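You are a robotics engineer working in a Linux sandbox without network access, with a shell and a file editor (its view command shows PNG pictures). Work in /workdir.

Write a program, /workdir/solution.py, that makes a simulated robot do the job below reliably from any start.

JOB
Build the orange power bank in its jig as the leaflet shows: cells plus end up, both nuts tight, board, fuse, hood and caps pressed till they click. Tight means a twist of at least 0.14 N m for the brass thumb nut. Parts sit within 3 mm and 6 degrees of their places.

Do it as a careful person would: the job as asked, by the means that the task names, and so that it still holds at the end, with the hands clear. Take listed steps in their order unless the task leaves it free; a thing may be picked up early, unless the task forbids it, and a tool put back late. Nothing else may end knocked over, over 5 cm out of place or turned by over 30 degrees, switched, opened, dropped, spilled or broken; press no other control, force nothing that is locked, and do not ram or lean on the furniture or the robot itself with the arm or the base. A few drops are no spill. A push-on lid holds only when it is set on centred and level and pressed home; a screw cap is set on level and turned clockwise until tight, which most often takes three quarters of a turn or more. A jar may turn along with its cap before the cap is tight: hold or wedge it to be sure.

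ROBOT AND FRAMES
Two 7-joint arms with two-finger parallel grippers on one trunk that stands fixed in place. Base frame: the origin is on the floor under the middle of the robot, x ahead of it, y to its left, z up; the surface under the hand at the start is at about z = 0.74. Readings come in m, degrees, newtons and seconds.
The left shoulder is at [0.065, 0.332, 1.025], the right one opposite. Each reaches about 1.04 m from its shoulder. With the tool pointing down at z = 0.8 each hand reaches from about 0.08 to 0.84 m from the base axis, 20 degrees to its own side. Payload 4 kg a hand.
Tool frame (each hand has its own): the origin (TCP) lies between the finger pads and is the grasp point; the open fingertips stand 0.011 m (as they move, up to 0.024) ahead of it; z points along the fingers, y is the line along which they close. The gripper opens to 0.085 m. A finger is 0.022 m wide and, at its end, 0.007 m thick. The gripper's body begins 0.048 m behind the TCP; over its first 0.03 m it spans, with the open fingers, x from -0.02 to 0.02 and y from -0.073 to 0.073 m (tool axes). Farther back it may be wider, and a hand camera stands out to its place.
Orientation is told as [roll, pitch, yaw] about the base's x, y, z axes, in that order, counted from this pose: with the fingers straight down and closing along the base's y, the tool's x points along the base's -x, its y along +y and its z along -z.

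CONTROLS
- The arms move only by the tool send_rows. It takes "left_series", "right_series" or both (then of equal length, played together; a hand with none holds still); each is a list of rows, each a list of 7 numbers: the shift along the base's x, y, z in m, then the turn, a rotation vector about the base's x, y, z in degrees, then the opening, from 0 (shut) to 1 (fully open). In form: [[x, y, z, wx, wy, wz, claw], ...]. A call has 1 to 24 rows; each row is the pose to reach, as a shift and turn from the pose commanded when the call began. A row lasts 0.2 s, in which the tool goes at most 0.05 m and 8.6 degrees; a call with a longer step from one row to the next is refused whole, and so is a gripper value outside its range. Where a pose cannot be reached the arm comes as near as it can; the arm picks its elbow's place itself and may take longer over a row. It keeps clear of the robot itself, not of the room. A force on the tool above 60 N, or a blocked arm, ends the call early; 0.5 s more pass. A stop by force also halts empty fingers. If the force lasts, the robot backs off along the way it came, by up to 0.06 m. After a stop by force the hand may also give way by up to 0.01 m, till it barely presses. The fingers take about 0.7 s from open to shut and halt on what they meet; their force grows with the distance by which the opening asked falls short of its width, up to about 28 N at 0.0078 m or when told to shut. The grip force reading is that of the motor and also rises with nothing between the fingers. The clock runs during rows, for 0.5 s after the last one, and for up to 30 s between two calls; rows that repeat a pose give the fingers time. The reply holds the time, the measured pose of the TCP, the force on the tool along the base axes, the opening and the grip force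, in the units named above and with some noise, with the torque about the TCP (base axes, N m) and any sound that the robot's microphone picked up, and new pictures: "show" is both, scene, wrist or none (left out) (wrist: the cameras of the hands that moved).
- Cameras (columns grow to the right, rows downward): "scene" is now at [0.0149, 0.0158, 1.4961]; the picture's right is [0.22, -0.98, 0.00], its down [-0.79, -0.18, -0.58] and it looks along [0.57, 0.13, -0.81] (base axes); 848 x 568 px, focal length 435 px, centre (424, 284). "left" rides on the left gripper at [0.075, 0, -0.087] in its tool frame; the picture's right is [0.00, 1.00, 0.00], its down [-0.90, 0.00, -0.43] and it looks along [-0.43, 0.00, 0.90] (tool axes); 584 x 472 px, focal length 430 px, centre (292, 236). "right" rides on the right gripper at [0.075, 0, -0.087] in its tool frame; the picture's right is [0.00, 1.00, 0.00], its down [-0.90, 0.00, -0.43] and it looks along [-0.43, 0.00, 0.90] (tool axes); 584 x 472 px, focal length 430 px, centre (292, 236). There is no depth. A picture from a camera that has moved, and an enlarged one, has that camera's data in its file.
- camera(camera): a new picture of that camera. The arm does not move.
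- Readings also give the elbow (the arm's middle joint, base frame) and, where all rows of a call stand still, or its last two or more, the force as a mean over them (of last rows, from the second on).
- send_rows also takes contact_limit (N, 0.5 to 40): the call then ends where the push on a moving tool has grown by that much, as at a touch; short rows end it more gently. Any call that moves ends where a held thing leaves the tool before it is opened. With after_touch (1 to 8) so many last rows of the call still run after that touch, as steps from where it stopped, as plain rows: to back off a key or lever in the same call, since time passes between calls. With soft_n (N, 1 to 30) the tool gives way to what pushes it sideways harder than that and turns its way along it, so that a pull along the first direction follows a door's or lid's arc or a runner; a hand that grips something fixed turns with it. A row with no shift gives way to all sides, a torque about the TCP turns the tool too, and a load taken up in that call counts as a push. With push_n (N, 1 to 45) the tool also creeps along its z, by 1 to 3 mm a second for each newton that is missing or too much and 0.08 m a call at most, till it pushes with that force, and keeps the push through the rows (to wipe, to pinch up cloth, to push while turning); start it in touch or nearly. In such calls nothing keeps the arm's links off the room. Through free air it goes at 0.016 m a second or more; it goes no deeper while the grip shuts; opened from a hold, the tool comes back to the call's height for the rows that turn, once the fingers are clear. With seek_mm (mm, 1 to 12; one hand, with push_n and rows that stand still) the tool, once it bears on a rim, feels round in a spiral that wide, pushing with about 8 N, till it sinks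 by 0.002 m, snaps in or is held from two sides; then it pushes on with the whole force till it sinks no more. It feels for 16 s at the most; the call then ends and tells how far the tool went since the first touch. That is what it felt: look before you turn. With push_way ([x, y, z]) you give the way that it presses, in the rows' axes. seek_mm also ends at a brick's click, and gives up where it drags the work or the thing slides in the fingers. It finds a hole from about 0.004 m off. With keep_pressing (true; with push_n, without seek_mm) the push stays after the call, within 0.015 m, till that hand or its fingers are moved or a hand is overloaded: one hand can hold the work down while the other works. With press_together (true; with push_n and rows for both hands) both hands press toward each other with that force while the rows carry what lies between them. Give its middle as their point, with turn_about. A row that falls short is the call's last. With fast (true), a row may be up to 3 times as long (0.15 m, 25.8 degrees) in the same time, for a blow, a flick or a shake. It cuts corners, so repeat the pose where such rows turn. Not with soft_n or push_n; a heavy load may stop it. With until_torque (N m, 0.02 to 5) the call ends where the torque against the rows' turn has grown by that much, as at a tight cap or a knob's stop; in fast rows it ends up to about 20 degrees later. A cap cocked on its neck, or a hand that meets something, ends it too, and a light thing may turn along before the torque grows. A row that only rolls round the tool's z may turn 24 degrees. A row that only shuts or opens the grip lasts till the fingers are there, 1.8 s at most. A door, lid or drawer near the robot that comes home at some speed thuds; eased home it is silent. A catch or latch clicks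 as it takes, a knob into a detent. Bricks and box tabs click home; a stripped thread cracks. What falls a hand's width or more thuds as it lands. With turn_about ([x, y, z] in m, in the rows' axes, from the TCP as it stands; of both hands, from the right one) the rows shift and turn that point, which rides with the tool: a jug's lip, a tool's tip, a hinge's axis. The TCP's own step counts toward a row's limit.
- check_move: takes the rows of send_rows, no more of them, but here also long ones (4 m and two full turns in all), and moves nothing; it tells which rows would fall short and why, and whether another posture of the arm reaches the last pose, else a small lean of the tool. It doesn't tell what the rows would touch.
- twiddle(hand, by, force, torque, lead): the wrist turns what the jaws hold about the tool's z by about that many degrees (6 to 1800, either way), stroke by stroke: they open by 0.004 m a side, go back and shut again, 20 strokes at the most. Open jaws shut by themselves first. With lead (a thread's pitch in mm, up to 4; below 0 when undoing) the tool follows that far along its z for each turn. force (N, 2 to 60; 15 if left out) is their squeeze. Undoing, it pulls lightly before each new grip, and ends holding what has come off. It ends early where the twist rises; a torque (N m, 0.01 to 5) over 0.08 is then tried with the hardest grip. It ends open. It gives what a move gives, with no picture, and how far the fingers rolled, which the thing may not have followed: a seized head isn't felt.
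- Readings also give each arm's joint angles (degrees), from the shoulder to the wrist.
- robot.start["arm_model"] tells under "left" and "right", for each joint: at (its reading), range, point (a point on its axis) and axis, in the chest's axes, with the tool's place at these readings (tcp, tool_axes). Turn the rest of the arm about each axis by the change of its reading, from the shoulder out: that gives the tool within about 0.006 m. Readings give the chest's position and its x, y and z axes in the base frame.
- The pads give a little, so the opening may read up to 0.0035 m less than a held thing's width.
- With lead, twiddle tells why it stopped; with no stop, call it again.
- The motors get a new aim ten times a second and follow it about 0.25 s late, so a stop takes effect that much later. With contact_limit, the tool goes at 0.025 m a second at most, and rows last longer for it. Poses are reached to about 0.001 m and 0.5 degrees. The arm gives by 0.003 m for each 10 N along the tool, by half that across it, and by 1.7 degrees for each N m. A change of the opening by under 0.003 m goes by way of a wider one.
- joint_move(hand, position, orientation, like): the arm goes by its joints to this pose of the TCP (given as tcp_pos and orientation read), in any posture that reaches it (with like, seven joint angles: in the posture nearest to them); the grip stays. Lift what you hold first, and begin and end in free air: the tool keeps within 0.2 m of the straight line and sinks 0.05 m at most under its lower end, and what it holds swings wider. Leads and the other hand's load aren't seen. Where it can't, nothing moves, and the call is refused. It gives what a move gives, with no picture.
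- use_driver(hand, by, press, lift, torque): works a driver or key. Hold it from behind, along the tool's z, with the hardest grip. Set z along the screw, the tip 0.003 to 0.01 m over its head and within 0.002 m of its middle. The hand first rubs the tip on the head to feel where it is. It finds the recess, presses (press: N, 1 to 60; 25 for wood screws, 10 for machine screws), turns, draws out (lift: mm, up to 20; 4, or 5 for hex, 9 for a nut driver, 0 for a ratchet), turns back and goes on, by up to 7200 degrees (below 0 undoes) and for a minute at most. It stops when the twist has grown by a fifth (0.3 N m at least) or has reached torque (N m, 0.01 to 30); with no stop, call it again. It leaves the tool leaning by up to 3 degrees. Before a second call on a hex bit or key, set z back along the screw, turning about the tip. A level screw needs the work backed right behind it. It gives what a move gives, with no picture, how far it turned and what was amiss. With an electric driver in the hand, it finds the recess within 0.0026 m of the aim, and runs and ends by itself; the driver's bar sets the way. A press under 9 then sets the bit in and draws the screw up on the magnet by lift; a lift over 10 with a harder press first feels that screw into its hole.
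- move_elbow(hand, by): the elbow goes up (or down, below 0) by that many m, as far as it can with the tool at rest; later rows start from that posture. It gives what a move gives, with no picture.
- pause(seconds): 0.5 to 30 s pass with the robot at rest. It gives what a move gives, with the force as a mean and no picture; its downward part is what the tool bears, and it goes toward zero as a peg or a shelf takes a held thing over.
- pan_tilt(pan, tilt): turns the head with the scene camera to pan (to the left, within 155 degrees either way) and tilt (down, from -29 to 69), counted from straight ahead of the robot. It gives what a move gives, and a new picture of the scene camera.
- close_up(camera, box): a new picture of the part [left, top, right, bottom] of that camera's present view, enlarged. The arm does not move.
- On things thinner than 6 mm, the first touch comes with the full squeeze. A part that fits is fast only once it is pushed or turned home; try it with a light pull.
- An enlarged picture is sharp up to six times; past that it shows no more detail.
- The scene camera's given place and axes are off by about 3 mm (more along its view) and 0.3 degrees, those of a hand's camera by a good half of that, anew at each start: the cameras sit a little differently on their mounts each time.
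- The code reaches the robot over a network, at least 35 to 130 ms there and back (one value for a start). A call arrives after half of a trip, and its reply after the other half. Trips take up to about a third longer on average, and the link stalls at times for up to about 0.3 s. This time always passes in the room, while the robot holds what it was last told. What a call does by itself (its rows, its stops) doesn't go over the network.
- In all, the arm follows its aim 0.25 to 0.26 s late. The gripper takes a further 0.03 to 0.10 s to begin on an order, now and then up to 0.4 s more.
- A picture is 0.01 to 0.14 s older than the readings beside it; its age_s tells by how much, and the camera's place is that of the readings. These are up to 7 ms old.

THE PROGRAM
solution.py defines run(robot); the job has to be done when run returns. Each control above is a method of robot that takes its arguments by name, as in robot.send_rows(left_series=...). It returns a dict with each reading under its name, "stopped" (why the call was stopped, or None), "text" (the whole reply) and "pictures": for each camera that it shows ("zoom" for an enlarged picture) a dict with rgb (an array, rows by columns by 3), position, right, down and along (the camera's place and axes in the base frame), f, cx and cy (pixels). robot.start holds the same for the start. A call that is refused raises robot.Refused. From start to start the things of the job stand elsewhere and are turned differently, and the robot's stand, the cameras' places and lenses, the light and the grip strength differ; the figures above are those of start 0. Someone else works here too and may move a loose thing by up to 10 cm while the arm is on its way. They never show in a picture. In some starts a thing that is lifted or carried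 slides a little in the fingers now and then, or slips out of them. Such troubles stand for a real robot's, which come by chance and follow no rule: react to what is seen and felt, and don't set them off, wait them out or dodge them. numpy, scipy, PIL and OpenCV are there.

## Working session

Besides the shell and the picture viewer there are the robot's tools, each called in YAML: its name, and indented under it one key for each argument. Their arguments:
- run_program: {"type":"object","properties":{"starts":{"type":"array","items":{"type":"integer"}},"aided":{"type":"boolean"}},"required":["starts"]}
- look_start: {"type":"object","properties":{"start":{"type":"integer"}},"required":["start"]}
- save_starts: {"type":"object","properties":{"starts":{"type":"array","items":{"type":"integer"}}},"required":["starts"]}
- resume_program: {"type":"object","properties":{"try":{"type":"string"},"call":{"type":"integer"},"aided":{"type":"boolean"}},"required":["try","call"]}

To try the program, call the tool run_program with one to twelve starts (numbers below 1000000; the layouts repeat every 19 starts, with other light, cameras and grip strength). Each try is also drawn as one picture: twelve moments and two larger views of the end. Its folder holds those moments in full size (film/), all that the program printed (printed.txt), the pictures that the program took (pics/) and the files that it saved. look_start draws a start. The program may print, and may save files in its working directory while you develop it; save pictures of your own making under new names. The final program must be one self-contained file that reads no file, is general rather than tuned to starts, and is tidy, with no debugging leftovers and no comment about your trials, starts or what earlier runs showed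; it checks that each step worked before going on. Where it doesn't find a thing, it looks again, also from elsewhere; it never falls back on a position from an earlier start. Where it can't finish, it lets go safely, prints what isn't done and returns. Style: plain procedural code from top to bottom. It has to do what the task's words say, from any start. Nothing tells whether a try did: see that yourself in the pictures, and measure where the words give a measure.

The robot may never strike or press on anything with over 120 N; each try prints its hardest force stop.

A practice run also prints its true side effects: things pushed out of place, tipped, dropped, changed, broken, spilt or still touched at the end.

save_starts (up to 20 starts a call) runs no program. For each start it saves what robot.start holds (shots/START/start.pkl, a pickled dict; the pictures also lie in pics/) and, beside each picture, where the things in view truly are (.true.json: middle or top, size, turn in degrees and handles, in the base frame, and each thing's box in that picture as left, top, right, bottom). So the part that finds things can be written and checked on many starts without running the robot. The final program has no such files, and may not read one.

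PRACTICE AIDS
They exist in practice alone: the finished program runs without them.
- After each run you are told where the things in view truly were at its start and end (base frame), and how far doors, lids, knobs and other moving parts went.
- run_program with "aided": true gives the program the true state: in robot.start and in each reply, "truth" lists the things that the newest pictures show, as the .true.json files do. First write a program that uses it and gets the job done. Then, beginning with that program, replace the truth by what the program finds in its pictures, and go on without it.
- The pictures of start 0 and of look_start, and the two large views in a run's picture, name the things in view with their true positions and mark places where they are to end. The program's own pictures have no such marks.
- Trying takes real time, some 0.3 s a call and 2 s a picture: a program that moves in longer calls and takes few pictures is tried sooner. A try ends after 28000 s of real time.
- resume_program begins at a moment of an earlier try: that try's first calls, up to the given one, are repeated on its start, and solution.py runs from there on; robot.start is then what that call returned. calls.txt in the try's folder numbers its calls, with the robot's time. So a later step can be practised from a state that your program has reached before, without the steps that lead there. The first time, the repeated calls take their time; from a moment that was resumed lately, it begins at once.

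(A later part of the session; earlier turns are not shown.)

```bash
cd /workdir; ls; ls src dev; wc -l src/* solution.py; ls runs 2>/dev/null | tail
```

```text
build.py
dev
pics
runs
shots
solution.py
src
start0
dev:
__pycache__
b2.py
base.py
cal0.npy
data
ed.py
g.py
k1.py
kin.py
l1.py
lg.sh
m1.py
m2.py
m3.py
m4.py
m5.py
m6.py
m7.py
meas.py
mot.py
p1.py
p2.py
p3.py
p4.py
p5.py
p6.py
par.sh
q1.py
q10.py
q2.py
q3.py
q4.py
q5.py
q6.py
q7.py
q8.py
q9.py
sheet.py
survey.py
sv
sv.py
t.py
t1.py
t10.py
t2.py
t3.py
t4.py
t5.py
t6.py
t7.py
t8.py
t9.py
tri.py
v.py
vis.py
x1.py

src:
__pycache__
a_geom.py
b_shapes.py
c2_grip.py
c3_map.py
c_fit.py
d_find.py
e_move.py
f_plan.py
g_survey.py
h_handle.py
i_job.py
z_dev.py
      0 src/__pycache__
     93 src/a_geom.py
     75 src/b_shapes.py
     52 src/c2_grip.py
     59 src/c3_map.py
    108 src/c_fit.py
    283 src/d_find.py
    242 src/e_move.py
    221 src/f_plan.py
    159 src/g_survey.py
    210 src/h_handle.py
    220 src/i_job.py
    180 src/z_dev.py
   1691 solution.py
   3593 total
049_start97
049_start98
049_start99
050_start105
051_start105
052_start97
053_start102
053_start105
053_start110
053_start97wc: src/__pycache__: Is a directory
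```

```bash
cd /workdir; cat src/h_handle.py
```

```text
from g_survey import *  #dev
# ---------------------------------------------------------------- picking up, handing over, putting down

def feel(hand, T, limit):
    """Goes slowly to the pose. Returns how far from it a touch stopped the hand."""
    return norm((tcp(hand) - T)[:3, 3]) if move(hand, T, step=2.5, contact_limit=limit) else 0.0


def approach(hand, T):
    """Feels its way to the pose, correcting its aim shortly before. Tells whether it got there."""
    way = unit((tcp(hand) - T)[:3, 3])
    short = np.inf if feel(hand, shifted(T, 4 * way), 5) else feel(hand, T, 5)
    if short == 0:
        align(hand, T, 0.7)
    return short < 2.5


def close_on(hand, kind, T, grip):
    """Shuts the fingers on the part at T and tells whether they hold it."""
    move(hand, grip=0)
    if not -3.8 < opening(hand) - grip["width"] < 2.5:
        move(hand, grip=grip["opening"])
        return False
    G = grip["tool"]
    error = (inv(G) @ inv(T) @ tcp(hand))[:3, 3] * (1, 0, 1)
    S["held"][hand] = dict(kind=kind, offset=inv(G @ frame(error)), width=grip["width"], lay=T)
    return True


def let_go(hand, width):
    held = S["held"].pop(hand)
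    move(hand, grip=width)
    return held


def pick(hand, thing, grip):
    kind, shape = thing["kind"], SHAPES[thing["kind"]]
    planned = thing["T"] @ grip["tool"]
    S["failed grips"].append(planned)
    thing["tries"] = thing.get("tries", 0) + 1
    dev_print("pick", hand, kind, f"cost {grip['cost']:.1f} lean {angle_between(planned[:3, 2], -UP):.0f} open {grip['opening']:.0f}")  #dev
    park(OTHER[hand])
    travel(hand, shifted(backed_off(planned, 55), 20 * UP), grip["opening"] + 25)
    pic = look(hand, middle_of(thing), shape["size"] + 30)
    pics = thing["pics"] + [pic]
    T = levelled(kind, fit(shape, thing["T"], pics, (2, 1.5, 1, 0.7), (1, 1, 1, 2, 2, 2))[0], pics)
    share = fit(shape, T, [pic], [1.2], STILL)[1]
    dev_show("hover", kind, T, [pic], f"{share:.2f}")  #dev
    if share < 0.18:
        raise Mishap(f"the {kind} is no longer where it was")
    tool = T @ grip["tool"]
    upward = unit(UP - tool[:3, 1] * tool[2, 1])
    lowest = apply(tool, gripper(grip["width"], grip["opening"])[0])[:, 2].min()
    above = shifted(tool, upward * (apply(T, shape["corners"])[:, 2].max() + 8 - lowest))
    move(hand, shifted(above, 15 * UP), above, grip=grip["opening"])
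    align(hand, above, 0.7)
    if not (approach(hand, tool) and close_on(hand, kind, T, grip)):
        dev_print("  short", (tcp(hand) - tool)[:3, 3], opening(hand))  #dev
        move(hand, above)
        S["places to check"].append(middle_of(thing))
        raise Mishap(f"the fingers did not get hold of the {kind}")
    dev_print("  got", (tcp(hand) - tool)[:3, 3], f"{opening(hand):.1f}")  #dev
    forget(thing)
    if feel(hand, shifted(tcp(hand), 20 * UP), 14) > 5:
        let_go(hand, grip["opening"])
        S["things"].append({**thing, "stuck": True})
        move(hand, above)
        raise Mishap(f"the {kind} does not come free")
    S["failed grips"].pop()


def measure_held(hand, other_hand=None):
    """Finds how the part sits between the fingers: it may have slid or turned on the pads. One camera
    can't tell a slide along the fingers from one across them. Tells whether the result can be trusted."""
    held = S["held"][hand]
    shape = SHAPES[held["kind"]]
    X = apply(tcp(hand) @ held["offset"], shape["middle"])
    pics = [look(each, X, shape["size"] + (35 if other_hand else 20)) for each in (hand, other_hand) if each]
    tool, pads = tcp(hand), frame([0, 0, fingertip(held["width"]) - 4])
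    guess = tool @ held["offset"]
    starts = [tool @ pads @ frame([x, 0, z], turn([0, angle, 0])) @ inv(pads) @ held["offset"]
              for x, z, angle in product((0, -4, 4), (0, 5, 10) if other_hand else [0], (0, -13, 13))]
    spread = (3, 0.3, 4 if other_hand else 0.6, 0.7, 4 if held["kind"] == "nut" else 8, 0.7)
    fits = [fit(shape, T, pics, (3, 2, 1.5, 1, 0.7, 0.5), spread, guess, tool[:3, :3]) for T in starts]
    T, share = fits[np.argmax([share + 0.03 * (i == 0) for i, (_, share) in enumerate(fits)])]
    dev_show("held", held["kind"], T, pics, f"{share:.2f} " + str((apply(inv(tool) @ T, shape["middle"]) - apply(held["offset"], shape["middle"])).round(1)) + str((turn_between(guess, T) @ tool[:3, :3]).round(1)))  #dev
    slight = norm(apply(T, shape["middle"]) - X) < 1.8 and norm(turn_between(guess, T)) < 8
    trusted = share > 0.2 if other_hand else share > 0.3 and slight
    if trusted:
        held["offset"] = inv(tool) @ T
    return trusted


def show_to_right_hand():
    """Holds the left hand's part up, so that both cameras can measure how it sits."""
    held = S["held"]["left"]
    shape = SHAPES[held["kind"]]
    travel("left", frame([450, 70, S["bench"][2, 3] + 250], turn(-90 * UP) @ DOWN))
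    X = apply(tcp("left") @ held["offset"], shape["middle"])
    sides = [turn(azimuth * UP) @ turn([0, slant, 0]) for azimuth in (-120, -105, -90) for slant in (70, 80)]
    views = [frame(X + (210 + shape["size"] / 2) * R[:, 2], R @ turn(roll * UP) @ DOWN) @ inv(MOUNT)
             for R, roll in product(sides, (0, 180))]
    travel("right", min(views, key=lambda T: strain("right", T)), OPEN)
    trusted = measure_held("left", "right")
    park("right")
    if not trusted:
        raise Mishap(f"the {held['kind']} is not seen where it should be in the fingers")


def hand_over(plan, seat):
    """The right hand holds the part up, and the left hand takes it by its top."""
    held, take = S["held"]["right"], plan["take"]
    travel("right", plan["meeting"] @ inv(held["offset"]))
    travel("left", backed_off(tcp("right") @ held["offset"] @ take["tool"], 75), take["width"] + 25)
    if not measure_held("right", "left"):
        move("right", backed_off(tcp("right"), 80))
        raise Mishap(f"the {held['kind']} is not seen where it should be in the fingers")
    tool = tcp("right") @ held["offset"] @ take["tool"]
    try:
        move("left", backed_off(tool, 25), grip=take["width"] + 10)
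        align("left", backed_off(tool, 25))
        if not (approach("left", tool) and close_on("left", held["kind"], tcp("right") @ held["offset"], take)):
            raise Mishap(f"the left hand could not take the {held['kind']}")
        S["held"]["left"]["lay"] = seat
        let_go("right", held["width"] + 12)
    finally:
        for hand in sorted(OTHER, key=lambda hand: hand in S["held"]):
            move(hand, backed_off(tcp(hand), 60))
    park("right")


def put_down(hand):
    """Sets what the hand holds on a clear place of the bench."""
    held = S["held"][hand]
    kind, G, spot = held["kind"], inv(held["offset"]), free_spot(held["kind"])
    poses = [S["bench"] @ resting(kind, turn(yaw * UP) @ held["lay"][:3, :3], *spot) for yaw in range(0, 360, 30)]
    P = min(poses, key=lambda P: effort(hand, P @ G))
    park(OTHER[hand])
    S["failed grips"].append(P @ G)
    travel(hand, shifted(P @ G, 25 * UP))
    S["failed grips"].pop()
    feel(hand, shifted(P @ G, -6 * UP), 3)
    let_go(hand, held["width"] + 16)
    S["things"].append(dict(kind=kind, T=P, score=1, fixed=False))
    move(hand, shifted(tcp(hand), 50 * UP))


def move_aside(thing):
    """Carries a thing to a clear place with the hand that gets at it best; False if neither does."""
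    kind, maps = thing["kind"], obstacle_maps(thing)
    pinches = PINCHES[kind] + TUMBLED_PINCHES.get(kind, []) * int(tilt(thing["T"]) > 45)
    options = [(grip, hand) for hand in OTHER for grip in grips(hand, kind, pinches, [thing["T"]], maps)
               + (rough_grips(hand, thing, maps) if kind in SMALL + ROUND else [])]
    if options:
        grip, hand = min(options, key=lambda option: option[0]["cost"])
        pick(hand, thing, grip)
        S["failed grips"].append(thing["T"] @ grip["tool"])
        put_down(hand)
    return bool(options)


def drag_clear(thing):
    """Draws a thing out of a tight place by pressing on its top; False if there is no way."""
    plan = plan_drag(thing)
    if plan:
        hand, T, shift = plan
        dev_print("drag", hand, thing["kind"], shift @ S["bench"][:3, :3], f"lean {angle_between(T[:3, 2], -UP):.0f}")  #dev
        S["failed grips"].append(T)
        park(OTHER[hand])
        travel(hand, shifted(T, 25 * UP), 0)
        align(hand, shifted(T, 15 * UP))
        feel(hand, shifted(T, -UP * np.clip(corners_of(thing)[:, 2].max() - 6, 2, 20)), 3)
        pressing = shifted(tcp(hand), -3 * UP)
        dev_print("  touch", (tcp(hand) - T)[:3, 3], S["reply"][hand + "_force"])  #dev
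        move(hand, pressing, shifted(pressing, shift), step=5, contact_limit=20)
        dev_print("  dragged", (tcp(hand) - shifted(T, shift))[:3, 3], S["reply"][hand + "_force"])  #dev
        move(hand, shifted(tcp(hand), 40 * UP))
        forget(thing)
        S["places to check"].append(middle_of(thing) + 0.7 * shift)
    return bool(plan)


def fetch(kind, seat):
    """Brings a part of this kind into the left hand, gripped so that it can be fitted."""
    for _ in range(6):
        thing = locate(kind)
        riders = [other for other in loose() if kind not in SMALL and lies_on(other, thing)]
        if riders and (not inspect(riders[0]) or not lies_on(riders[0], thing) or move_aside(riders[0])):
            continue
        if thing.get("misfit") and move_aside(thing):
            continue
        maps = obstacle_maps(thing)
        direct = grips("left", kind, PINCHES[kind], [thing["T"], shifted(seat, -0.5 * UP)], maps)
        cost = direct[0]["cost"] if direct else np.inf
        plan = plan_handover(thing, seat, maps) if cost > 5 else None
        dev_print("plan", kind, f"direct {cost:.1f}", plan and f"handover {plan['cost']:.1f}")  #dev
        if plan and (plan["cost"] < cost + 1 or cost > 7):
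            pick("right", thing, plan["give"])
            return hand_over(plan, seat)
        if cost < 7:
            return pick("left", thing, direct[0])
        if not (move_aside(thing) or drag_clear(thing)):
            others = [other for other in loose() if other is not thing]
            nearest = min(others, key=lambda other: cdist(corners_of(other), corners_of(thing)).min(), default=None)
            if nearest is None or cdist(corners_of(nearest), corners_of(thing)).min() > 60:
                raise Mishap(f"there is no room to grip the {kind}")
            if inspect(nearest):
                move_aside(nearest)
    raise Mishap(f"the {kind} could not be gripped for fitting")
```

```bash
cd /workdir; cat src/i_job.py
```

```text
from h_handle import *  #dev
# ---------------------------------------------------------------- fitting the parts

# The leaflet's steps: each part, and where in the jig its bottom is when the fingers let go of it.
# The first nut comes up twice, since the second one draws the plate further down.
STEPS = ([("cell", (*p, 28)) for p in POCKETS] + [("spacer", (0, 0, 62)), ("plate", (0, 0, 73))]
         + [("nut", (*p, 80)) for p in STUDS + STUDS[:1]]
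         + [("board", (0, 0, 83)), ("fuse", (0, 11, 89.5)), ("hood", (0, 0, 42))]
         + [("black cap", (*p, 105.5)) for p in PORTS] + [("blue cap", (0, -8, 105.5))])
# How far above that height a part first meets something if it is off its place, and how far it sinks afterwards.
ENTRY = {"cell": 20, "spacer": 20.5, "plate": 9.5, "nut": 2.5, "board": 5.5, "fuse": 4.5, "hood": 60,
         "black cap": 4, "blue cap": 4}
SINKS = {"cell": 20, "nut": 5.4}
# The parts that click, and the spot on each where a finger may press.
CLICKS = {"board": (0, 11, 6.5), "fuse": (0, 0, 11.5), "hood": (0, 12, 63), "black cap": (0, 0, 7.4), "blue cap": (0, 0, 7.5)}
STROKE = 42
TIGHT = 0.15
PROBES = [(0, 0), (1, 0), (-1, 0), (0, 0.9), (0, -0.9), (2, 0), (-2, 0), (1.2, 1), (-1.2, -1), (1.2, -1), (-1.2, 1)]


def clicked():
    """Tells whether one more click holds than those of the parts that are done."""
    return S["snaps"] - S["pops"] > sum(thing["fixed"] and thing["kind"] in CLICKS for thing in S["things"])


def push_home(kind, tool, start, insist):
    """Lowers the part from the start height. Returns whether it went home, and the height reached."""
    align("left", shifted(tool, start * UP), 0.45)
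    if start > 30:
        feel("left", shifted(tool, 9 * UP), 5)
        feel("left", frame([*tool[:2, 3], tcp("left")[2, 3]], tool[:3, :3]), 5)
    for limit in (4, 11, 19) if kind in CLICKS else (4, 9):
        feel("left", shifted(tool, -UP * (0 if kind == "cell" else 2.5 + 0.3 * limit)), limit)
        height = (tcp("left") - tool)[2, 3]
        dev_print(f"  push {limit}", (tcp("left") - tool)[:3, 3], S["reply"]["left_force"], clicked())  #dev
        if clicked() if kind in CLICKS else height < min(ENTRY[kind] / 2, 2):
            return True, height
        if height > ENTRY[kind] - 0.7 and not insist:
            break
    return kind in CLICKS and height < 0.8, height


def hover_over(seat, maps):
    """Brings the held part over its seat. Returns the pose that it is to take there."""
    held = S["held"]["left"]
    P, _ = fitting_pose(held, [seat @ spin for spin in symmetries(held["kind"])], maps)
    travel("left", shifted(P @ inv(held["offset"]), (ENTRY[held["kind"]] + 20) * UP))
    return P


def insert(seat):
    """Puts the held part on its seat, feeling round if it lands on a rim. Returns the opening to let go with."""
    held, maps = S["held"]["left"], obstacle_maps()
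    kind, entry = held["kind"], ENTRY[held["kind"]]
    P = hover_over(seat, maps)
    for probes in (PROBES[:1], PROBES):
        if probes is PROBES or not measure_held("left"):
            show_to_right_hand()
            P = hover_over(seat, maps)
            measure_held("left")
        P, release = fitting_pose(held, [P], maps)
        tool, start = P @ inv(held["offset"]), entry + 3.5
        sideways = np.c_[np.cross(tool[:3, 1], UP), tool[:3, 1]]
        move("left", shifted(tool, (entry + 20) * UP), shifted(tool, (entry + 6) * UP))
        for i, probe in enumerate(probes):
            home, height = push_home(kind, shifted(tool, sideways @ probe), start, insist=probes is PROBES and i == 0)
            if home:
                return release
            start = min(height + 2.5, entry + 6)
            move("left", shifted(tcp("left"), 2.5 * UP))
        move("left", shifted(tcp("left"), (entry + 20 - height) * UP))
    raise Mishap(f"the {kind} does not go onto its place")


def check_thread(seat):
    """A nut looks alike from both sides, but the wrong way up it slides down over the stud's thread."""
    held = S["held"]["left"]
    if (tcp("left") @ held["offset"] - seat)[2, 3] < -2.3:
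        held.update(offset=turned_over("nut", held["offset"]), lay=turned_over("nut", seat))
        move("left", shifted(tcp("left"), 30 * UP))
        raise Mishap("the nut is the wrong way up")


def press(part):
    """Presses on a part with the shut fingers until it clicks."""
    tools = [part["T"] @ frame(CLICKS[part["kind"]]) @ spun(angle) @ frame([0, 0, fingertip(0)], DOWN) for angle in (0, 180)]
    tool = min(tools, key=lambda T: effort("left", T))
    travel("left", shifted(tool, 25 * UP), 0)
    align("left", shifted(tool, 12 * UP))
    for limit in (8, 16, 26):
        if not clicked():
            feel("left", shifted(tool, -UP * (2 + 0.3 * limit)), limit)
    move("left", shifted(tool, 25 * UP))


def stroke(nut, twist):
    """Turns the nut by a stroke that keeps the fingers off the pegs beside it. Tells whether it bore this twist."""
    def roll_to(T, **options):
        return move("left", tcp("left"), tcp("left") @ spun(turn_between(tcp("left"), T) @ tcp("left")[:3, 2]), **options)

    roll_to(nut_tool(nut, STROKE), grip=26)
    move("left", nut_tool(nut, STROKE))
    stopped = roll_to(nut_tool(nut, -STROKE), grip=0, until_torque=twist)
    dev_print("  stroke", nut["strokes"], twist, f"{heading(-tcp('left')[:, 0]):.0f}", S["reply"]["left_ft_torque"], S["reply"]["left_force"], S["reply"]["left_grasp_force"], f"{opening('left'):.1f}", stopped) if stopped or nut["strokes"] % 6 == 0 or twist > 0.2 else 0  #dev
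    if opening("left") < 16:
        forget(nut)
        move("left", grip=26)
        raise Mishap("the nut has left the stud")
    nut["strokes"] += 1
    return "torque" in (stopped or "")


def nut_tool(nut, angle):
    """The tool's pose on the nut, which sinks with every stroke."""
    height = SINKS["nut"] + max(1.4 - 0.23 * nut["strokes"], -1.5) + fingertip(19.6)
    return nut["T"] @ spun(180 + angle) @ frame([0, 0, height], DOWN)


def tighten(nut):
    """Runs the nut down until it bears more than the twist asked for, then twists it as hard as the fingers can."""
    swing_over("left", nut_tool(nut, -STROKE))
    move("left", shifted(nut_tool(nut, 0), 20 * UP), grip=26)
    align("left", shifted(nut_tool(nut, 0), 16 * UP))
    if not approach("left", nut_tool(nut, 0)):
        raise Mishap("the fingers do not get round the nut")
    tight = any(stroke(nut, TIGHT) for _ in range(max(38 - nut["strokes"], 4)))
    stroke(nut, 1.5 * TIGHT)
    if not (tight and stroke(nut, TIGHT)):
        move("left", nut_tool(nut, 0), grip=26)
        tight = "rose to the torque" in note(S["robot"].twiddle(hand="left", by=30, force=28, torque=TIGHT))["text"]
    move("left", grip=26)
    move("left", shifted(tcp("left"), 30 * UP))
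    if not tight:
        raise Mishap("the nut does not get tight")


def sits_right(kind, P):
    """Looks whether the part is at the pose where it is to end, and a cell with its plus end up."""
    shape = SHAPES[kind]
    X = apply(P, [0, 0, 64.5] if kind == "cell" else shape["middle"])
    pic = look_at("left", X, 210, shape["size"] + 20)
    T, share = fit(shape, P, [pic], (2.5, 1.5, 1, 0.7), (2, 2, 1, 3, 3, 3))
    dev_show("seated", kind, T, [pic], f"{share:.2f} {(apply(T @ inv(P), X) - X).round(1)} {turn_between(P, T).round(1)}")  #dev
    return share > 0.2 and norm(apply(T @ inv(P), X) - X) < 3.5 and (kind != "cell" or shows_plus(T, pic))


def put_on(kind, seat):
    fetch(kind, seat)
    dev_drop(kind, seat)  #dev
    release = insert(seat)
    if kind == "nut":
        check_thread(seat)
    let_go("left", release)
    part = dict(kind=kind, T=shifted(seat, -SINKS.get(kind, 0) * UP), score=1, fixed=kind == "nut")
    S["things"].append(part)
    move("left", shifted(tcp("left"), 30 * UP))
    return part


def fit_part(kind, place):
    """Brings a part onto its place, makes it fast and checks that it is there. A small part
    that did not go home is a misfit: it goes back to the bench, where its pose is seen best."""
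    seat = S["bench"] @ frame(place)
    home = shifted(seat, -SINKS.get(kind, 0) * UP)
    there = [thing for thing in S["things"]
             if thing["kind"] == kind and (thing["fixed"] or thing.get("stuck")) and norm((thing["T"] - home)[:3, 3]) < 5]
    part = there[0] if there else put_on(kind, seat)
    part.update(T=home, strokes=part.get("strokes", 0))
    if kind == "nut":
        tighten(part)
    on_top = [thing for thing in S["things"] if thing["fixed"] and thing["kind"] in ("hood", "black cap") and S["pops"]]
    for each in [part] + on_top if kind in CLICKS else ():
        if not clicked():
            press(each)
    if not (clicked() if kind in CLICKS and not there else sits_right(kind, home)):
        part.update(strokes=0, stuck=False, misfit=kind in SMALL)
        raise Mishap(f"the {kind} is not home")
    part["fixed"] = True


def attempt(step, *arguments):
    """Runs a step and tells whether it went through."""
    try:
        step(*arguments)
        return True
    except (Mishap, S["robot"].Refused) as trouble:
        print(f"Trouble: {trouble}.")
        return False


def empty_hands():
    for hand in list(S["held"]):
        put_down(hand)


def start_up():
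    swing("right", PARKED["right"])
    move("left", frame([330, 270, 1030], tcp("left")[:3, :3]))
    swing("left", PARKED["left"])
    find_jig()


def run(robot):
    robot = dev_start(robot)  #dev
    S.update({"robot": robot, "reply": robot.start, "grip": dict(left=OPEN, right=OPEN), "held": {}, "mount": {},
              "snaps": 0, "pops": 0, "things": [], "sweeps": 0, "mistaken": [], "places to check": [], "failed grips": []})
    steps = list(STEPS)
    if dev_resume(steps) or any(attempt(start_up) for _ in range(2)):  #dev
#fin    if any(attempt(start_up) for _ in range(2)):
        failures = 0
        while steps and failures < 8:
            dev_checkpoint(steps)  #dev
            if attempt(empty_hands) and attempt(fit_part, *steps[0]):
                steps, failures, S["failed grips"] = steps[1:], 0, []
            else:
                failures += 1
    for step, *arguments in ([empty_hands], [park, "right"], [park, "left"]) if S["things"] else ():
        attempt(step, *arguments)
    print("Not done: " + ", ".join(kind for kind, _ in dict.fromkeys(steps)) + "." if steps else "The power bank is built.")
    dev_end()  #dev
```

```bash
cd /workdir; cat dev/lg.sh; for s in 105 110; do echo == $s; W=150 dev/lg.sh $s 2 3 | cut -c1-170 | grep -v "stroke" | head -90; done
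```

```text
#!/bin/bash
# lg.sh START [from step] [to step]: the log of the newest run
d=$(ls -d /workdir/runs/*_start$1 | tail -1); awk -v s="${2:-0}" -v e="${3:-99}" 'BEGIN{on=(s==0)} /==== step/{on=($5>=s && $5<=e)} on' $d/log.txt | grep -av "  > hardest press\|  stroke .* None$" | sed 's/ | hardest press[^|]*//; s/; the commanded pose is now the measured one//' | cut -c1-${W:-170}
== 105
250 #155 ==== step 2 nut cpu 14
265 #165   inspect v10 nut 0.55 [-63.8 178.9   5.4] yaw 89.6 tilt 0.6
265 #165 !! SCRIPTED flip
265 #165 plan nut direct inf None
265 #165 pick left nut cost 0.4 lean 0 open 30
275 #171   hover v11 nut 0.73 [-63.7 178.8   5. ] yaw 89.7 tilt 180.0
283 #178   got [ 0.2 -0.3  0.1] 20.0
312 #194   inspect v12 nut 0.60 [ 124.1 -109.4    5.2] yaw 88.8 tilt 1.0
312 #194 plan nut direct inf handover 7.9
312 #194 pick right nut cost 1.8 lean 0 open 30
326 #200   hover v13 nut 0.75 [ 124.1 -109.3    5. ] yaw 88.8 tilt 180.0
332 #205   got [-0.6  0.1  0.1] 19.7
354 #215   held v14 nut 0.59 [ 1.   0.1 -0.5][0.1 1.1 0. ] [ 200.4 -101.9  239. ] yaw -90.1 tilt 90.9
379 #231   > heard: thud | stopped (left hand): the held thing left the tool
379 #231 !! Trouble: the nut slipped out of the left hand.
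379 #231 ==== step 2 nut cpu 20
400 #242 stock v15 hood [124 153  30] 0.83; board [-171   32   18] 0.61; black cap [221 -80   5] 0.76; black cap [118  -2   6] 0.68; blue cap [136 -44
416 #252   inspect v16 nut 0.57 [162.8 -97.1   5.3] yaw 88.7 tilt 0.4
416 #252 plan nut direct 0.2 None
416 #252 pick left nut cost 0.2 lean 0 open 30
421 #256   hover v17 nut 0.71 [162.8 -97.1   5.1] yaw 88.7 tilt 0.0
427 #261   got [ 0.3 -0.3  0. ] 19.9
434 #266   held v18 nut 0.53 [0.2 0.  0.3][-0.   2.6 -0. ] [-56.5   9.6 107. ] yaw 104.8 tilt 2.6
440 #272   push 4 [ 0.3 -0.3 -0.2] [0.1, -1.0, 0.0] False
610 #374   seated v19 nut 0.68 [-0.5  0.1 -0.4] [ 1.3 -0.7  0.2] [-57.1   8.5  79.2] yaw 0.2 tilt 1.4
610 #374 ==== step 3 nut cpu 23
624 #384   inspect v20 nut 0.55 [262.4 201.1   5.2] yaw 91.4 tilt 0.3
624 #384 !! SCRIPTED flip
624 #384 plan nut direct inf handover 11.1
624 #384 pick right nut cost 4.2 lean 10 open 30
644 #391   hover v21 nut 0.73 [262.3 201.1   5. ] yaw 91.5 tilt 180.0
649 #395   got [-0.1 -0.3 -0.2] 20.0
668 #404   held v22 nut 0.61 [ 0.5 -0.   0.6][-0.2  3.2  0. ] [ 199.1 -100.2  240. ] yaw -99.7 tilt 85.8
696 #420   held v23 nut 0.44 [0.1 0.2 0.2][-0.   1.8 -0. ] [ 57.4   8.6 107.9] yaw 119.7 tilt 2.0
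701 #423   push 4 [ 1.6  0.6 -2.7] [-0.7, -0.8, 0.8] False
702 #424 !! Trouble: the nut is the wrong way up.
702 #424 ==== step 3 nut cpu 27
723 #438   inspect v24 nut 0.60 [ 125.6 -110.2    5. ] yaw 91.1 tilt 0.8
723 #438 plan nut direct inf handover 7.8
723 #438 pick right nut cost 1.8 lean 0 open 30
728 #439   elbow room 124 [19.2, -11.8, 9.8, 122.0, 1.7, 69.4, -0.4]
733 #443   hover v25 nut 0.75 [ 125.6 -110.1    5. ] yaw 90.2 tilt 180.0
742 #451   got [-0.2  0.2  0.3] 19.5
746 #453   > stopped in row 5 (right hand): the held thing left the tool
746 #453 !! Trouble: the nut slipped out of the right hand.
746 #453 ==== step 3 nut cpu 29
765 #464 stock v26 hood [124 153  30] 0.83; board [-171   32   18] 0.61; black cap [221 -80   5] 0.76; black cap [118  -2   6] 0.68; blue cap [136 -44
779 #474   inspect v27 nut 0.60 [124.9 -64.8   4.8] yaw 90.1 tilt 0.9
779 #474 plan nut direct 0.4 None
779 #474 pick left nut cost 0.4 lean 0 open 30
786 #479   hover v28 nut 0.67 [125.1 -64.8   5. ] yaw 89.1 tilt 0.0
794 #486   got [-0.1 -0.5  0.6] 20.2
801 #491   held v29 nut 0.41 [ 0.  -0.   0.1][-0.   1.2 -0. ] [ 56.6   9.  107.8] yaw 60.4 tilt 1.4
807 #497   push 4 [-0.1  0.  -0.8] [-0.7, 0.1, -0.3] False
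978 #601   seated v30 nut 0.60 [-0.6  0.3  0.1] [-1.3  0.1  0.1] [56.7  8.4 79.7] yaw 0.1 tilt 1.3
== 110
344 #207 ==== step 2 nut cpu 22
356 #216   inspect v15 nut 0.57 [ 48.  120.4   4.9] yaw 89.7 tilt 0.5
356 #216 !! SCRIPTED flip
356 #216 plan nut direct inf None
356 #216 pick left nut cost 0.1 lean 0 open 30
361 #220   hover v16 nut 0.72 [ 48.  120.5   5. ] yaw 88.0 tilt 180.0
367 #225   got [ 0.5  0.2 -0.1] 20.0
389 #240   inspect v17 nut 0.57 [ 124.1 -108.9    4.9] yaw 94.0 tilt 0.9
389 #240 plan nut direct inf handover 7.8
389 #240 pick right nut cost 1.8 lean 0 open 30
394 #241   elbow room 125 [19.3, -12.4, 9.6, 121.7, 1.7, 70.2, -0.5]
400 #245   hover v18 nut 0.74 [ 124.2 -109.     5. ] yaw 93.4 tilt 180.0
406 #250   got [1.2 0.6 1. ] 20.0
426 #260   held v19 nut 0.57 [ 0.1 -0.1 -0.1][ 0.   1.7 -0. ] [ 198.5 -100.5  240.4] yaw -91.2 tilt 91.1
451 #278   held v20 nut 0.44 [ 0.5 -0.   0.3][-0.   1.7  0. ] [-57.6   9.8 107.7] yaw -164.9 tilt 1.8
454 #281   push 4 [-0.4 -0.9 -3.3] [0.0, 0.5, -0.8] False
455 #282 !! Trouble: the nut is the wrong way up.
455 #282 ==== step 2 nut cpu 28
478 #296   inspect v21 nut 0.57 [ 124.  -109.2    4.9] yaw 88.7 tilt 0.6
478 #296 plan nut direct inf handover 8.0
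478 #296 pick right nut cost 1.8 lean 0 open 30
494 #302   hover v22 nut 0.72 [ 124.1 -109.3    5. ] yaw 88.5 tilt 180.0
502 #310   got [ 0.2  0.  -0.2] 19.9
523 #320   held v23 nut 0.63 [ 0.7 -0.2 -0.1][-0.  4.  0.] [ 199.1 -101.6  239.4] yaw -91.7 tilt 94.4
553 #339   held v24 nut 0.46 [0.5 0.  0.3][-0.   2.2  0. ] [-56.8  10.4 107.9] yaw 105.0 tilt 2.2
559 #345   push 4 [ 0.  -0.1 -0.3] [0.2, -0.1, -0.7] False
720 #445   seated v25 nut 0.68 [ 0.6  0.  -0.4] [ 1.5 -0.9 -0. ] [-57.    9.6  79.2] yaw -0.0 tilt 1.8
720 #445 ==== step 3 nut cpu 31
734 #455   inspect v26 nut 0.56 [101.  186.4   5.2] yaw 87.2 tilt 1.5
734 #455 !! SCRIPTED flip
734 #455 plan nut direct inf None
734 #455 pick left nut cost 1.6 lean 10 open 30
746 #461   hover v27 nut 0.74 [101.  186.4   5. ] yaw 87.8 tilt 180.0
752 #467   got [-0.2 -0.2 -0.5] 20.1
773 #482   inspect v28 nut 0.55 [ 123.9 -108.2    5. ] yaw 88.7 tilt 0.4
773 #482 plan nut direct inf handover 7.8
773 #482 pick right nut cost 1.8 lean 0 open 30
786 #488   hover v29 nut 0.75 [ 124.  -108.2    5. ] yaw 87.4 tilt 180.0
794 #496   got [0.3 0.3 0.3] 19.8
818 #506   held v30 nut 0.65 [-1.2 -0.1  1.7][ 0.1 -0.2  0. ] [ 196.8 -100.   242.1] yaw -89.8 tilt 89.6
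827 #514   > stopped in row 1 (left hand): the held thing left the tool
830 #517 !! Trouble: the left hand could not take the nut.
830 #517 ==== step 3 nut cpu 37
844 #520   > heard: thud | stopped (right hand): the held thing left the tool
844 #520 !! Trouble: the nut slipped out of the right hand.
844 #520 ==== step 3 nut cpu 37
868 #533 stock v31 hood [242 128  31] 0.80; board [-223   33   16] 0.63; black cap [98 88  5] 0.58; blue cap [133 -26   5] 0.47; fuse [-20  90   2] 0.
884 #543   inspect v32 nut 0.58 [ 213.5 -171.1    4.4] yaw 89.5 tilt 0.6
884 #543 plan nut direct 0.2 None
884 #543 pick left nut cost 0.2 lean 0 open 30
889 #547   hover v33 nut 0.73 [ 213.4 -171.1    5. ] yaw 88.0 tilt 0.0
895 #553   got [ 0.5 -0.3  0.1] 19.6
902 #558   held v34 nut 0.48 [1.2 0.1 0.4][-0.   2.4  0. ] [ 55.1   8.8 107.9] yaw 105.1 tilt 2.5
908 #564   push 4 [ 0.  -0.3 -0.7] [0.6, 0.9, 0.3] False
1082 #665   seated v35 nut 0.56 [-0.5  0.1 -0.1] [-0.1 -0.2  0.4] [56.9  8.5 79.5] yaw 0.4 tilt 0.2
```

```bash
cd /workdir; cat src/f_plan.py; cat src/c2_grip.py
```

```text
from e_move import *  #dev
# ---------------------------------------------------------------- choosing grips

# A pair of faces that may be gripped: the middle and the size of the box between them, the turn that takes the
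# y axis to the closing axis, the height on the part that the fingers stay above, and the least cover by the pads.
Pinch = namedtuple("Pinch", "middle size turn floor cover", defaults=((0, 0, 0), -99, 0.27))
LENGTHWISE, THROUGH = (0, 0, 90), (90, 0, 0)
PINCHES = {
    "cell": [Pinch((0, 0, 32.25), (0, 18.3, 64.5))],
    "spacer": [Pinch((0, 0, 5.5), (50, 49, 11))],
    "plate": [Pinch((0, -7, 5.3), (30, 14, 7.4), floor=2.4), Pinch((0, -7, 5.3), (14, 30, 7.4), LENGTHWISE, 2.4)],
    "nut": [Pinch((0, 0, 5), (0, 19.6, 10))],
    "board": [Pinch((*p, 9.1), (14, 6.8, 15), floor=5) for p in PORTS],
    "fuse": [Pinch((0, 0, 5.75), (19, 5.5, 11.5)), Pinch((0, 0, 5.75), (5.5, 19, 11.5), LENGTHWISE)],
    "hood": [Pinch((0, 0, 31.5), (50, 58, 63))],
    "black cap": [Pinch((0, 0, 3.7), (12.5, 12, 7.4)), Pinch((0, 0, 3.7), (5.5, 19, 7.4), LENGTHWISE),
                  Pinch((0, 0, -2), (3.2, 11.6, 4), LENGTHWISE)],
    "blue cap": [Pinch((0, 0, 3.75), (0, 14, 7.5)), Pinch((0, 0, -1.9), (0, 7.2, 3.8))]}
# Further grips that only serve to lift a large part that has tumbled.
TUMBLED_PINCHES = {
    "plate": [pinch for x in (-50, 50) for pinch in (Pinch((x, -1.7, 6.9), (24, 44.7, 9), (16, 0, 0), cover=0.75),
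                                                     Pinch((x, 0, 3.5), (24, 46, 9), cover=0.75),
                                                     Pinch((x, -18, 0.8), (24, 1.6, 10), THROUGH, cover=0.75))],
    "board": [pinch for x in (-30, 30) for pinch in (Pinch((x, 4.1, 8.9), (20, 36.4, 9), (-27, 0, 0), cover=0.75),
                                                     Pinch((x, 0, 3.5), (20, 40, 9), cover=0.75),
                                                     Pinch((x, 16, 0.8), (20, 1.6, 8), THROUGH, cover=0.75))],
    "hood": [pinch for x in (-56, 56) for pinch in (Pinch((x, 0, 31.5), (24, 58, 63), cover=0.75),
                                                    Pinch((x, -21, 31.5), (24, 63, 16), THROUGH, cover=0.75),
                                                    Pinch((x, 21, 31.5), (24, 63, 16), THROUGH, cover=0.75))]}
# In the handover of a small part the giving fingers stay below the first height on it, the taking ones above the second.
SHARE_AT = {"cell": (38, 39.2), "nut": (4.2, 5), "fuse": (5.3, 6.2), "black cap": (3.2, 3.1), "blue cap": (3.2, 3.1)}
SLACKS = {10: 0, 5.5: 0.5}
MAX_LEAN = 52


def symmetries(kind):
    return [spun(angle) for angle in range(0, 360, 15 if kind in ROUND else 180 if kind in SMALL else 360)]


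def pinch_frame(pinch, angle, flip):
    """The tool's pose on the part with the fingertips at the middle of the faces."""
    R = turn(pinch.turn) @ turn([0, angle, 0]) @ turn(UP * flip) @ DOWN
    return frame(pinch.middle - fingertip(pinch.size[1]) * R[:, 2], R)


@lru_cache
def pad_places(kind, pinch, angle, flip, low, high):
    """The places of the TCP at which the pads cover enough of the faces, and how poor each is.
    A round face, which has no length, must lie well inside the pad's edges."""
    G, (length, width, height) = pinch_frame(pinch, angle, flip), pinch.size
    along, up = np.linspace(-length / 2, length / 2, 13 if length else 1), ((np.arange(32) + 0.5) / 32 - 0.5) * height
    to_tool = turn(pinch.turn).T @ G[:3, :3]
    face, margin = lattice(along, [0], up) @ to_tool, np.abs(to_tool[0]) * (0 if length else 3.5)
    (left, _, near), (right, _, far) = face.min(0), face.max(0)
    shifts = lattice(np.linspace(left - 9, right + 9, 45), [0], np.linspace(near + 2, min(far + 4, near + 26), 20))
    on_pad = (np.abs(face[:, 0] - shifts[:, :1]) <= 11 - margin[0]) & (face[:, 2] <= shifts[:, 2:] - margin[2])
    enough = (min(length, 22) + 1) * np.clip(height - 1.5, 5.5, 16)
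    cover = np.minimum(on_pad.mean(1) * (length + 1) * height / enough, 1)
    centre = on_pad @ face / np.maximum(on_pad.sum(1), 1)[:, None]
    flaws = 3 * (1 - cover) + 0.03 * np.abs(centre[:, 0] - shifts[:, 0]) + 0.02 * np.abs(centre[:, 0]) + 0.002 * shifts[:, 2]
    places = apply(G, shifts)
    tips, body = (points @ G[:3, :3].T for points in gripper(width + 1.5, width + max(SLACKS)))
    wide_tips = tips @ G[:3, :3] * (1.1, 1, 1) @ G[:3, :3].T
    lowest, highest = places[:, 2] + tips[:, 2].min(), places[:, 2] + tips[:, 2].max()
    good = (cover >= pinch.cover) & (lowest >= max(low, pinch.floor)) & (highest <= high)
    for (normals, offsets), (points, least) in product(SHAPES[kind]["planes"], ((wide_tips, 0.4), (body, 2))):
        good[good] = ((places[good, None] + points) @ normals.T - offsets).max(2).min(1) > least
    return places[good], flaws[good] + 0.5 * (pinch.turn == LENGTHWISE)


def obstacle_maps(*without):
    heights = relief(*without)
    return [widened(heights, by) for by in (1, 3, 7)]


def crowding(maps, P, R, places, width):
    """For each place of the TCP on a part at P: the cost of the tight room, and the opening to use."""
    P, costs = on_bench(P), []
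    for slack, penalty in SLACKS.items():
        tips, body = (np.float32(apply(P, places)[:, None] + points @ (P[:3, :3] @ R).T)
                      for points in gripper(width, width + slack))
        free = gap(maps[0], tips) > 0.8
        free[free] = gap(maps[2], body[free]) > 4
        costs.append(np.where(free, penalty + 0.7 * (gap(maps[1], tips) < 0.8), np.inf))
    return np.min(costs, 0), width + np.array(list(SLACKS))[np.argmin(costs, 0)]


def effort(hand, T):
    """The cost of working at this tool pose and of getting there from above."""
    lean = angle_between(T[:3, 2], -UP)
    if lean > MAX_LEAN:
        return np.inf
    failures = sum(norm((T - F)[:3, 3]) < 20 and norm(turn_between(T, F)) < 18 for F in S["failed grips"])
    high = frame([*T[:2, 3], S["bench"][2, 3] + 215], T[:3, :3])
    return (lean / 25) ** 2 + strain(hand, T) + strain(hand, high) / 4 + strain(hand, roomy(high)) / 4 + 2 * failures


def grips(hand, kind, pinches, sites, maps, low=-99, high=999, count=1):
    """The best grips that suit the part at all these poses, each turned as its symmetry allows."""
    spins, options, found = symmetries(kind), [], []
    for pinch, angle, flip in product(pinches, range(-180, 180, 10), (0, 180) if len(spins) == 1 else (0,)):
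        G = pinch_frame(pinch, angle, flip)
        efforts = np.array([[effort(hand, P @ spin @ G) for spin in spins] for P in sites])
        options.append((efforts.min(1).sum(), efforts, G[:3, :3], pinch.size[1], (pinch, angle, flip)))
    for bound, efforts, R, width, key in sorted(options, key=lambda option: option[0]):
        if bound >= (found[count - 1]["cost"] if len(found) >= count else np.inf):
            break
        places, flaws = pad_places(kind, *key, low, high)
        if not len(places):
            continue
        costs, openings = np.full((2, *efforts.shape, len(places)), np.inf)
        for i, j in np.argwhere(np.isfinite(efforts)):
            costs[i, j], openings[i, j] = crowding(maps, sites[i] @ spins[j], R, places, width)
        costs += efforts[..., None]
        total = flaws + costs.min(1).sum(0)
        k = total.argmin()
        j = costs[0, :, k].argmin()
        if total[k] < np.inf:
            found.append(dict(cost=total[k], tool=spins[j] @ frame(places[k], R), width=width, opening=openings[0, j, k]))
            found.sort(key=lambda grip: grip["cost"])
    return found[:count]


def rough_grips(hand, thing, maps):
    """Grips from straight above on whatever sticks out of a part, across one of its narrow ways."""
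    points, found = apply(thing["T"], SHAPES[thing["kind"]]["point"]), []
    top, turns = points[:, 2].max(), np.array([turn(yaw * UP) @ DOWN for yaw in range(0, 360, 3)])
    for depth in (4, 5.5, 7.5, 10, 14):
        spans, upper = (points[points[:, 2] > top - share * depth] @ turns for share in (1, 0.6))
        widths, slopes = np.ptp(spans[..., 1], axis=1), np.ptp(spans[..., 1], axis=1) - np.ptp(upper[..., 1], axis=1)
        for i in np.flatnonzero((widths <= np.minimum(np.roll(widths, 1), np.roll(widths, -1))) & (widths > 4) & (widths < 70)):
            centre, width = turns[i] @ (spans[i].min(0) + spans[i].max(0)) / 2, round(widths[i])
            T = frame([*centre[:2], top - depth + fingertip(width)], turns[i])
            (cost,), (opening,) = crowding(maps, T, LEVEL, np.zeros((1, 3)), width)
            cost += effort(hand, T) + 2 + 12 / depth + slopes[i] / 2
            found += [dict(cost=cost, tool=inv(thing["T"]) @ T, width=width, opening=opening)] if cost < np.inf else []
    return found


def fitting_pose(held, seats, maps):
    """Of a part's poses at its seat, the one that best suits the hand as it holds the part now."""
    G, options = inv(held["offset"]), []
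    for P in seats:
        costs, openings = zip(*(crowding(maps, shifted(P, above * UP), G[:3, :3], G[None, :3, 3], held["width"])
                                for above in (0, 2.5)))
        options.append((min(costs[0][0], costs[1][0] + 2) + effort("left", P @ G), P, openings[np.isinf(costs[0][0]) * 1][0]))
    cost, P, release = min(options, key=lambda option: option[0])
    if cost == np.inf:
        raise Mishap(f"the {held['kind']} sits askew in the fingers")
    return P, release


def closeness(kind, give, take):
    """The cost of the two hands coming near each other on the same part."""
    a, b = ([apply(grip["tool"], points) for points in gripper(grip["width"], grip["width"] + 12)] for grip in (give, take))
    bodies = min(cdist(np.vstack(a), b[1]).min(), cdist(a[1], b[0]).min())
    apart = bodies > 9 if kind in SHARE_AT else bodies > 18 and cdist(a[0], b[0]).min() > 10
    return max(18 - bodies, 0) / 9 if apart and angle_between(give["tool"][:3, 2], take["tool"][:3, 2]) > 70 else np.inf


def meeting_pose(give, take):
    """The pose in the air in which both hands reach the part most easily, and its cost."""
    across, options = unit(take["tool"][:3, 2] - give["tool"][:3, 2]), []
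    upright = Rotation.align_vectors([[0, -1, 0]], [across])[0].as_matrix()
    for aside, yaw, pitch, roll in product((0, 70), (0, -25, 25), (0, -20, 20), range(0, 360, 20)):
        R = turn(yaw * UP) @ turn([pitch, 0, 0]) @ turn([0, roll, 0]) @ upright
        P = frame([440, 20 - aside, S["bench"][2, 3] + 240], R)
        cost = sum(strain(hand, T) + strain(hand, backed_off(T, 80)) + (angle_between(T[:3, 2], -UP) / 70) ** 2
                   for hand, T in (("right", P @ give["tool"]), ("left", P @ take["tool"])))
        options.append((cost + aside / 200, P))
    return min(options, key=lambda option: option[0])


def plan_handover(thing, seat, maps):
    """A grip for the right hand on the lying part, one for the left that suits the seat, and their meeting."""
    kind, plans = thing["kind"], []
    if kind in SHARE_AT:
        gives = grips("right", kind, PINCHES[kind], [thing["T"]], maps, high=SHARE_AT[kind][0], count=6)
        takes = grips("left", kind, PINCHES[kind], [seat], maps, low=SHARE_AT[kind][1], count=3) if gives else []
    else:
        gives = grips("right", kind, TUMBLED_PINCHES.get(kind, []), [thing["T"]], maps, count=12)
        takes = grips("left", kind, PINCHES[kind], [seat], maps, count=8) if gives else []
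    pairs = [({**give, "tool": give["tool"] @ spun(flip)}, {**take, "tool": spin @ take["tool"]})
             for give, take, flip, spin in product(gives, takes, (0, 180), symmetries(kind)[::6 if kind in ROUND else 1])]
    for give, take in sorted(pairs, key=lambda pair: pair[0]["cost"] + pair[1]["cost"]):
        pick_up = thing["T"] @ give["tool"]
        room = crowding(maps, thing["T"], give["tool"][:3, :3], give["tool"][None, :3, 3], give["width"])[0][0]
        if len(plans) < 8 and effort("right", pick_up) + room < np.inf and (near := closeness(kind, give, take)) < np.inf:
            cost, P = meeting_pose(give, take)
            cost += give["cost"] + take["cost"] + strain("right", pick_up) + near
            plans += [dict(cost=cost, give=give, take=take, meeting=P)] if cost < np.inf else []
    return min(plans, key=lambda plan: plan["cost"], default=None)


def plan_drag(thing):
    """The hand, its pose with the shut fingertips on a thing's top, and the way that draws the thing into the clear."""
    maps, outline = obstacle_maps(thing), apply(on_bench(thing["T"]), SHAPES[thing["kind"]]["point"])
    room = cv2.distanceTransform(np.uint8(maps[0] < outline[:, 2].min() + 2), cv2.DIST_L2, 3)
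    top, options = apply(inv(S["bench"]), middle_of(thing)), []
    top[2] = height_at(widened(relief(*(other for other in S["things"] if other is not thing), room=False), 4), top)
    for azimuth, length in product(range(0, 360, 15), (35, 70)):
        way = turn(azimuth * UP)[:, 0]
        rooms = height_at(room, outline + np.linspace(8, length, 8)[:, None, None] * way)
        hindrance = 10 * (rooms == 0).mean(1).sum() - min(rooms[-1].min(), 40) / 8 + length / 70
        for lean, roll, offset in product((0, 20, 35), (0, 90, 180, 270), (0, 4, 8)) if hindrance < 3 else ():
            R = turn(azimuth * UP) @ turn([0, lean, 0]) @ turn(roll * UP) @ DOWN
            T, shift = S["bench"] @ frame(top + offset * way - fingertip(0) * R[:, 2], R), S["bench"][:3, :3] @ way * length
            ends = np.outer([0, 1], shift @ T[:3, :3])
            cost = hindrance + offset / 4 + crowding(maps, shifted(T, 3 * UP), LEVEL, ends, 0)[0].sum()
            options += [(cost + effort(hand, T) + strain(hand, shifted(T, shift)), hand, T, shift)
                        for hand in OTHER if cost < np.inf]
    return min((option for option in options if option[0] < np.inf), key=lambda option: option[0], default=[None])[1:]


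def free_spot(kind):
    """A clear place in front of the jig that both hands reach."""
    room = cv2.distanceTransform(np.uint8(relief() == 0), cv2.DIST_L2, 3)
    score = np.minimum(room, SHAPES[kind]["size"] / 2 + 45) - 0.08 * norm(MAP - apply(inv(S["bench"]), [430, 30, 0])[:2])
    score[(np.abs(MAP - (90, -150)) > (190, 90)).any(-1)] = -np.inf
    return MAP[np.unravel_index(score.argmax(), score.shape)]

from c_fit import *  #dev
# ---------------------------------------------------------------- the gripper

MOUNT = frame([75, 0, -87], np.array([[0, 1, 0], [-0.9026, 0, -0.4305], [-0.4305, 0, 0.9026]]).T)


def fingertip(width):
    """How far the fingertips stand ahead of the TCP at this opening."""
    return np.sqrt(57.5 ** 2 - (width / 2 - 5.5) ** 2) - 33


def lattice(x, y, z):
    return np.stack(np.meshgrid(x, y, z), -1).reshape(-1, 3)


def finger(width, opening):
    """Points on the pad, its backing and the links of one finger, between two openings."""
    tip, y = fingertip(width), opening / 2
    across = np.linspace(width / 2, y + 6.5, 2 + int((opening - width + 13) / 8))
    along, back = np.linspace(-11, 11, 7), tip - np.r_[3, 7, 12, 19, 28]
    pad = np.r_[lattice(along, across, [tip]), lattice([-11, 11], across, back), lattice(along[1:-1], across[:1], back)]
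    backing = lattice([-7, -2.5, 2.5, 7], [y + 10, y + 13.5], [tip - 6, tip - 14, tip - 24])
    links = np.r_[lattice([-20, -10, 0, 10, 20], [width / 2, y + 8, y + 16], [tip - 38, tip - 48]),
                  lattice([-12, 0, 12], [y + 24], [tip - 34]), lattice([-14, 0, 14], [y + 33], [tip - 45])]
    return pad, backing, links


@lru_cache
def gripper(width, opening):
    """Points on the two fingertips, and points on the rest of the hand and the wrist."""
    pad, backing, links = finger(width, opening)
    half = np.r_[links, lattice([-16, 0, 16], np.linspace(opening / 2 + 33, 64 + opening / 8, 3)[1:], [-52, -66, -85]),
                 lattice([-20, -7, 7, 20], [0, 12, 24], [-48]), lattice([60, 72, 85, 97], [0, 12, 24], [-68, -113]),
                 lattice([97], [0, 12, 24], [-83, -98]), lattice([-28, -41, -54], [0, 12, 24], [-68, -120])]
    rings = [np.c_[disc(diameter, corners=16), np.full(16, z)]
             for diameter, z in ((76, -72), (80, -110), (90, -160), (96, -230), (110, -310))]
    tips = np.r_[pad, backing]
    return np.r_[tips, tips * (1, -1, 1)], np.vstack([half, half * (1, -1, 1), *rings])


def finger_mask(pic, tool, opening):
    """Where the hand's own fingers stand in its camera's picture."""
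    mask = np.zeros(pic["log"].shape[:2], np.uint8)
    pad, backing, links = finger(opening, opening)
    for piece in (np.r_[pad, pad - 12 * UP], np.r_[backing, links, links - 20 * UP]):
        for side in (1, -1):
            outline = cv2.convexHull(np.int32(np.clip(project(pic, apply(tool, piece * (1, side, 1))), -9000, 9000)))
            cv2.fillConvexPoly(mask, outline, 1)
            cv2.polylines(mask, [outline], True, 1, int(pic["f"] / 60))
    return mask > 0
```

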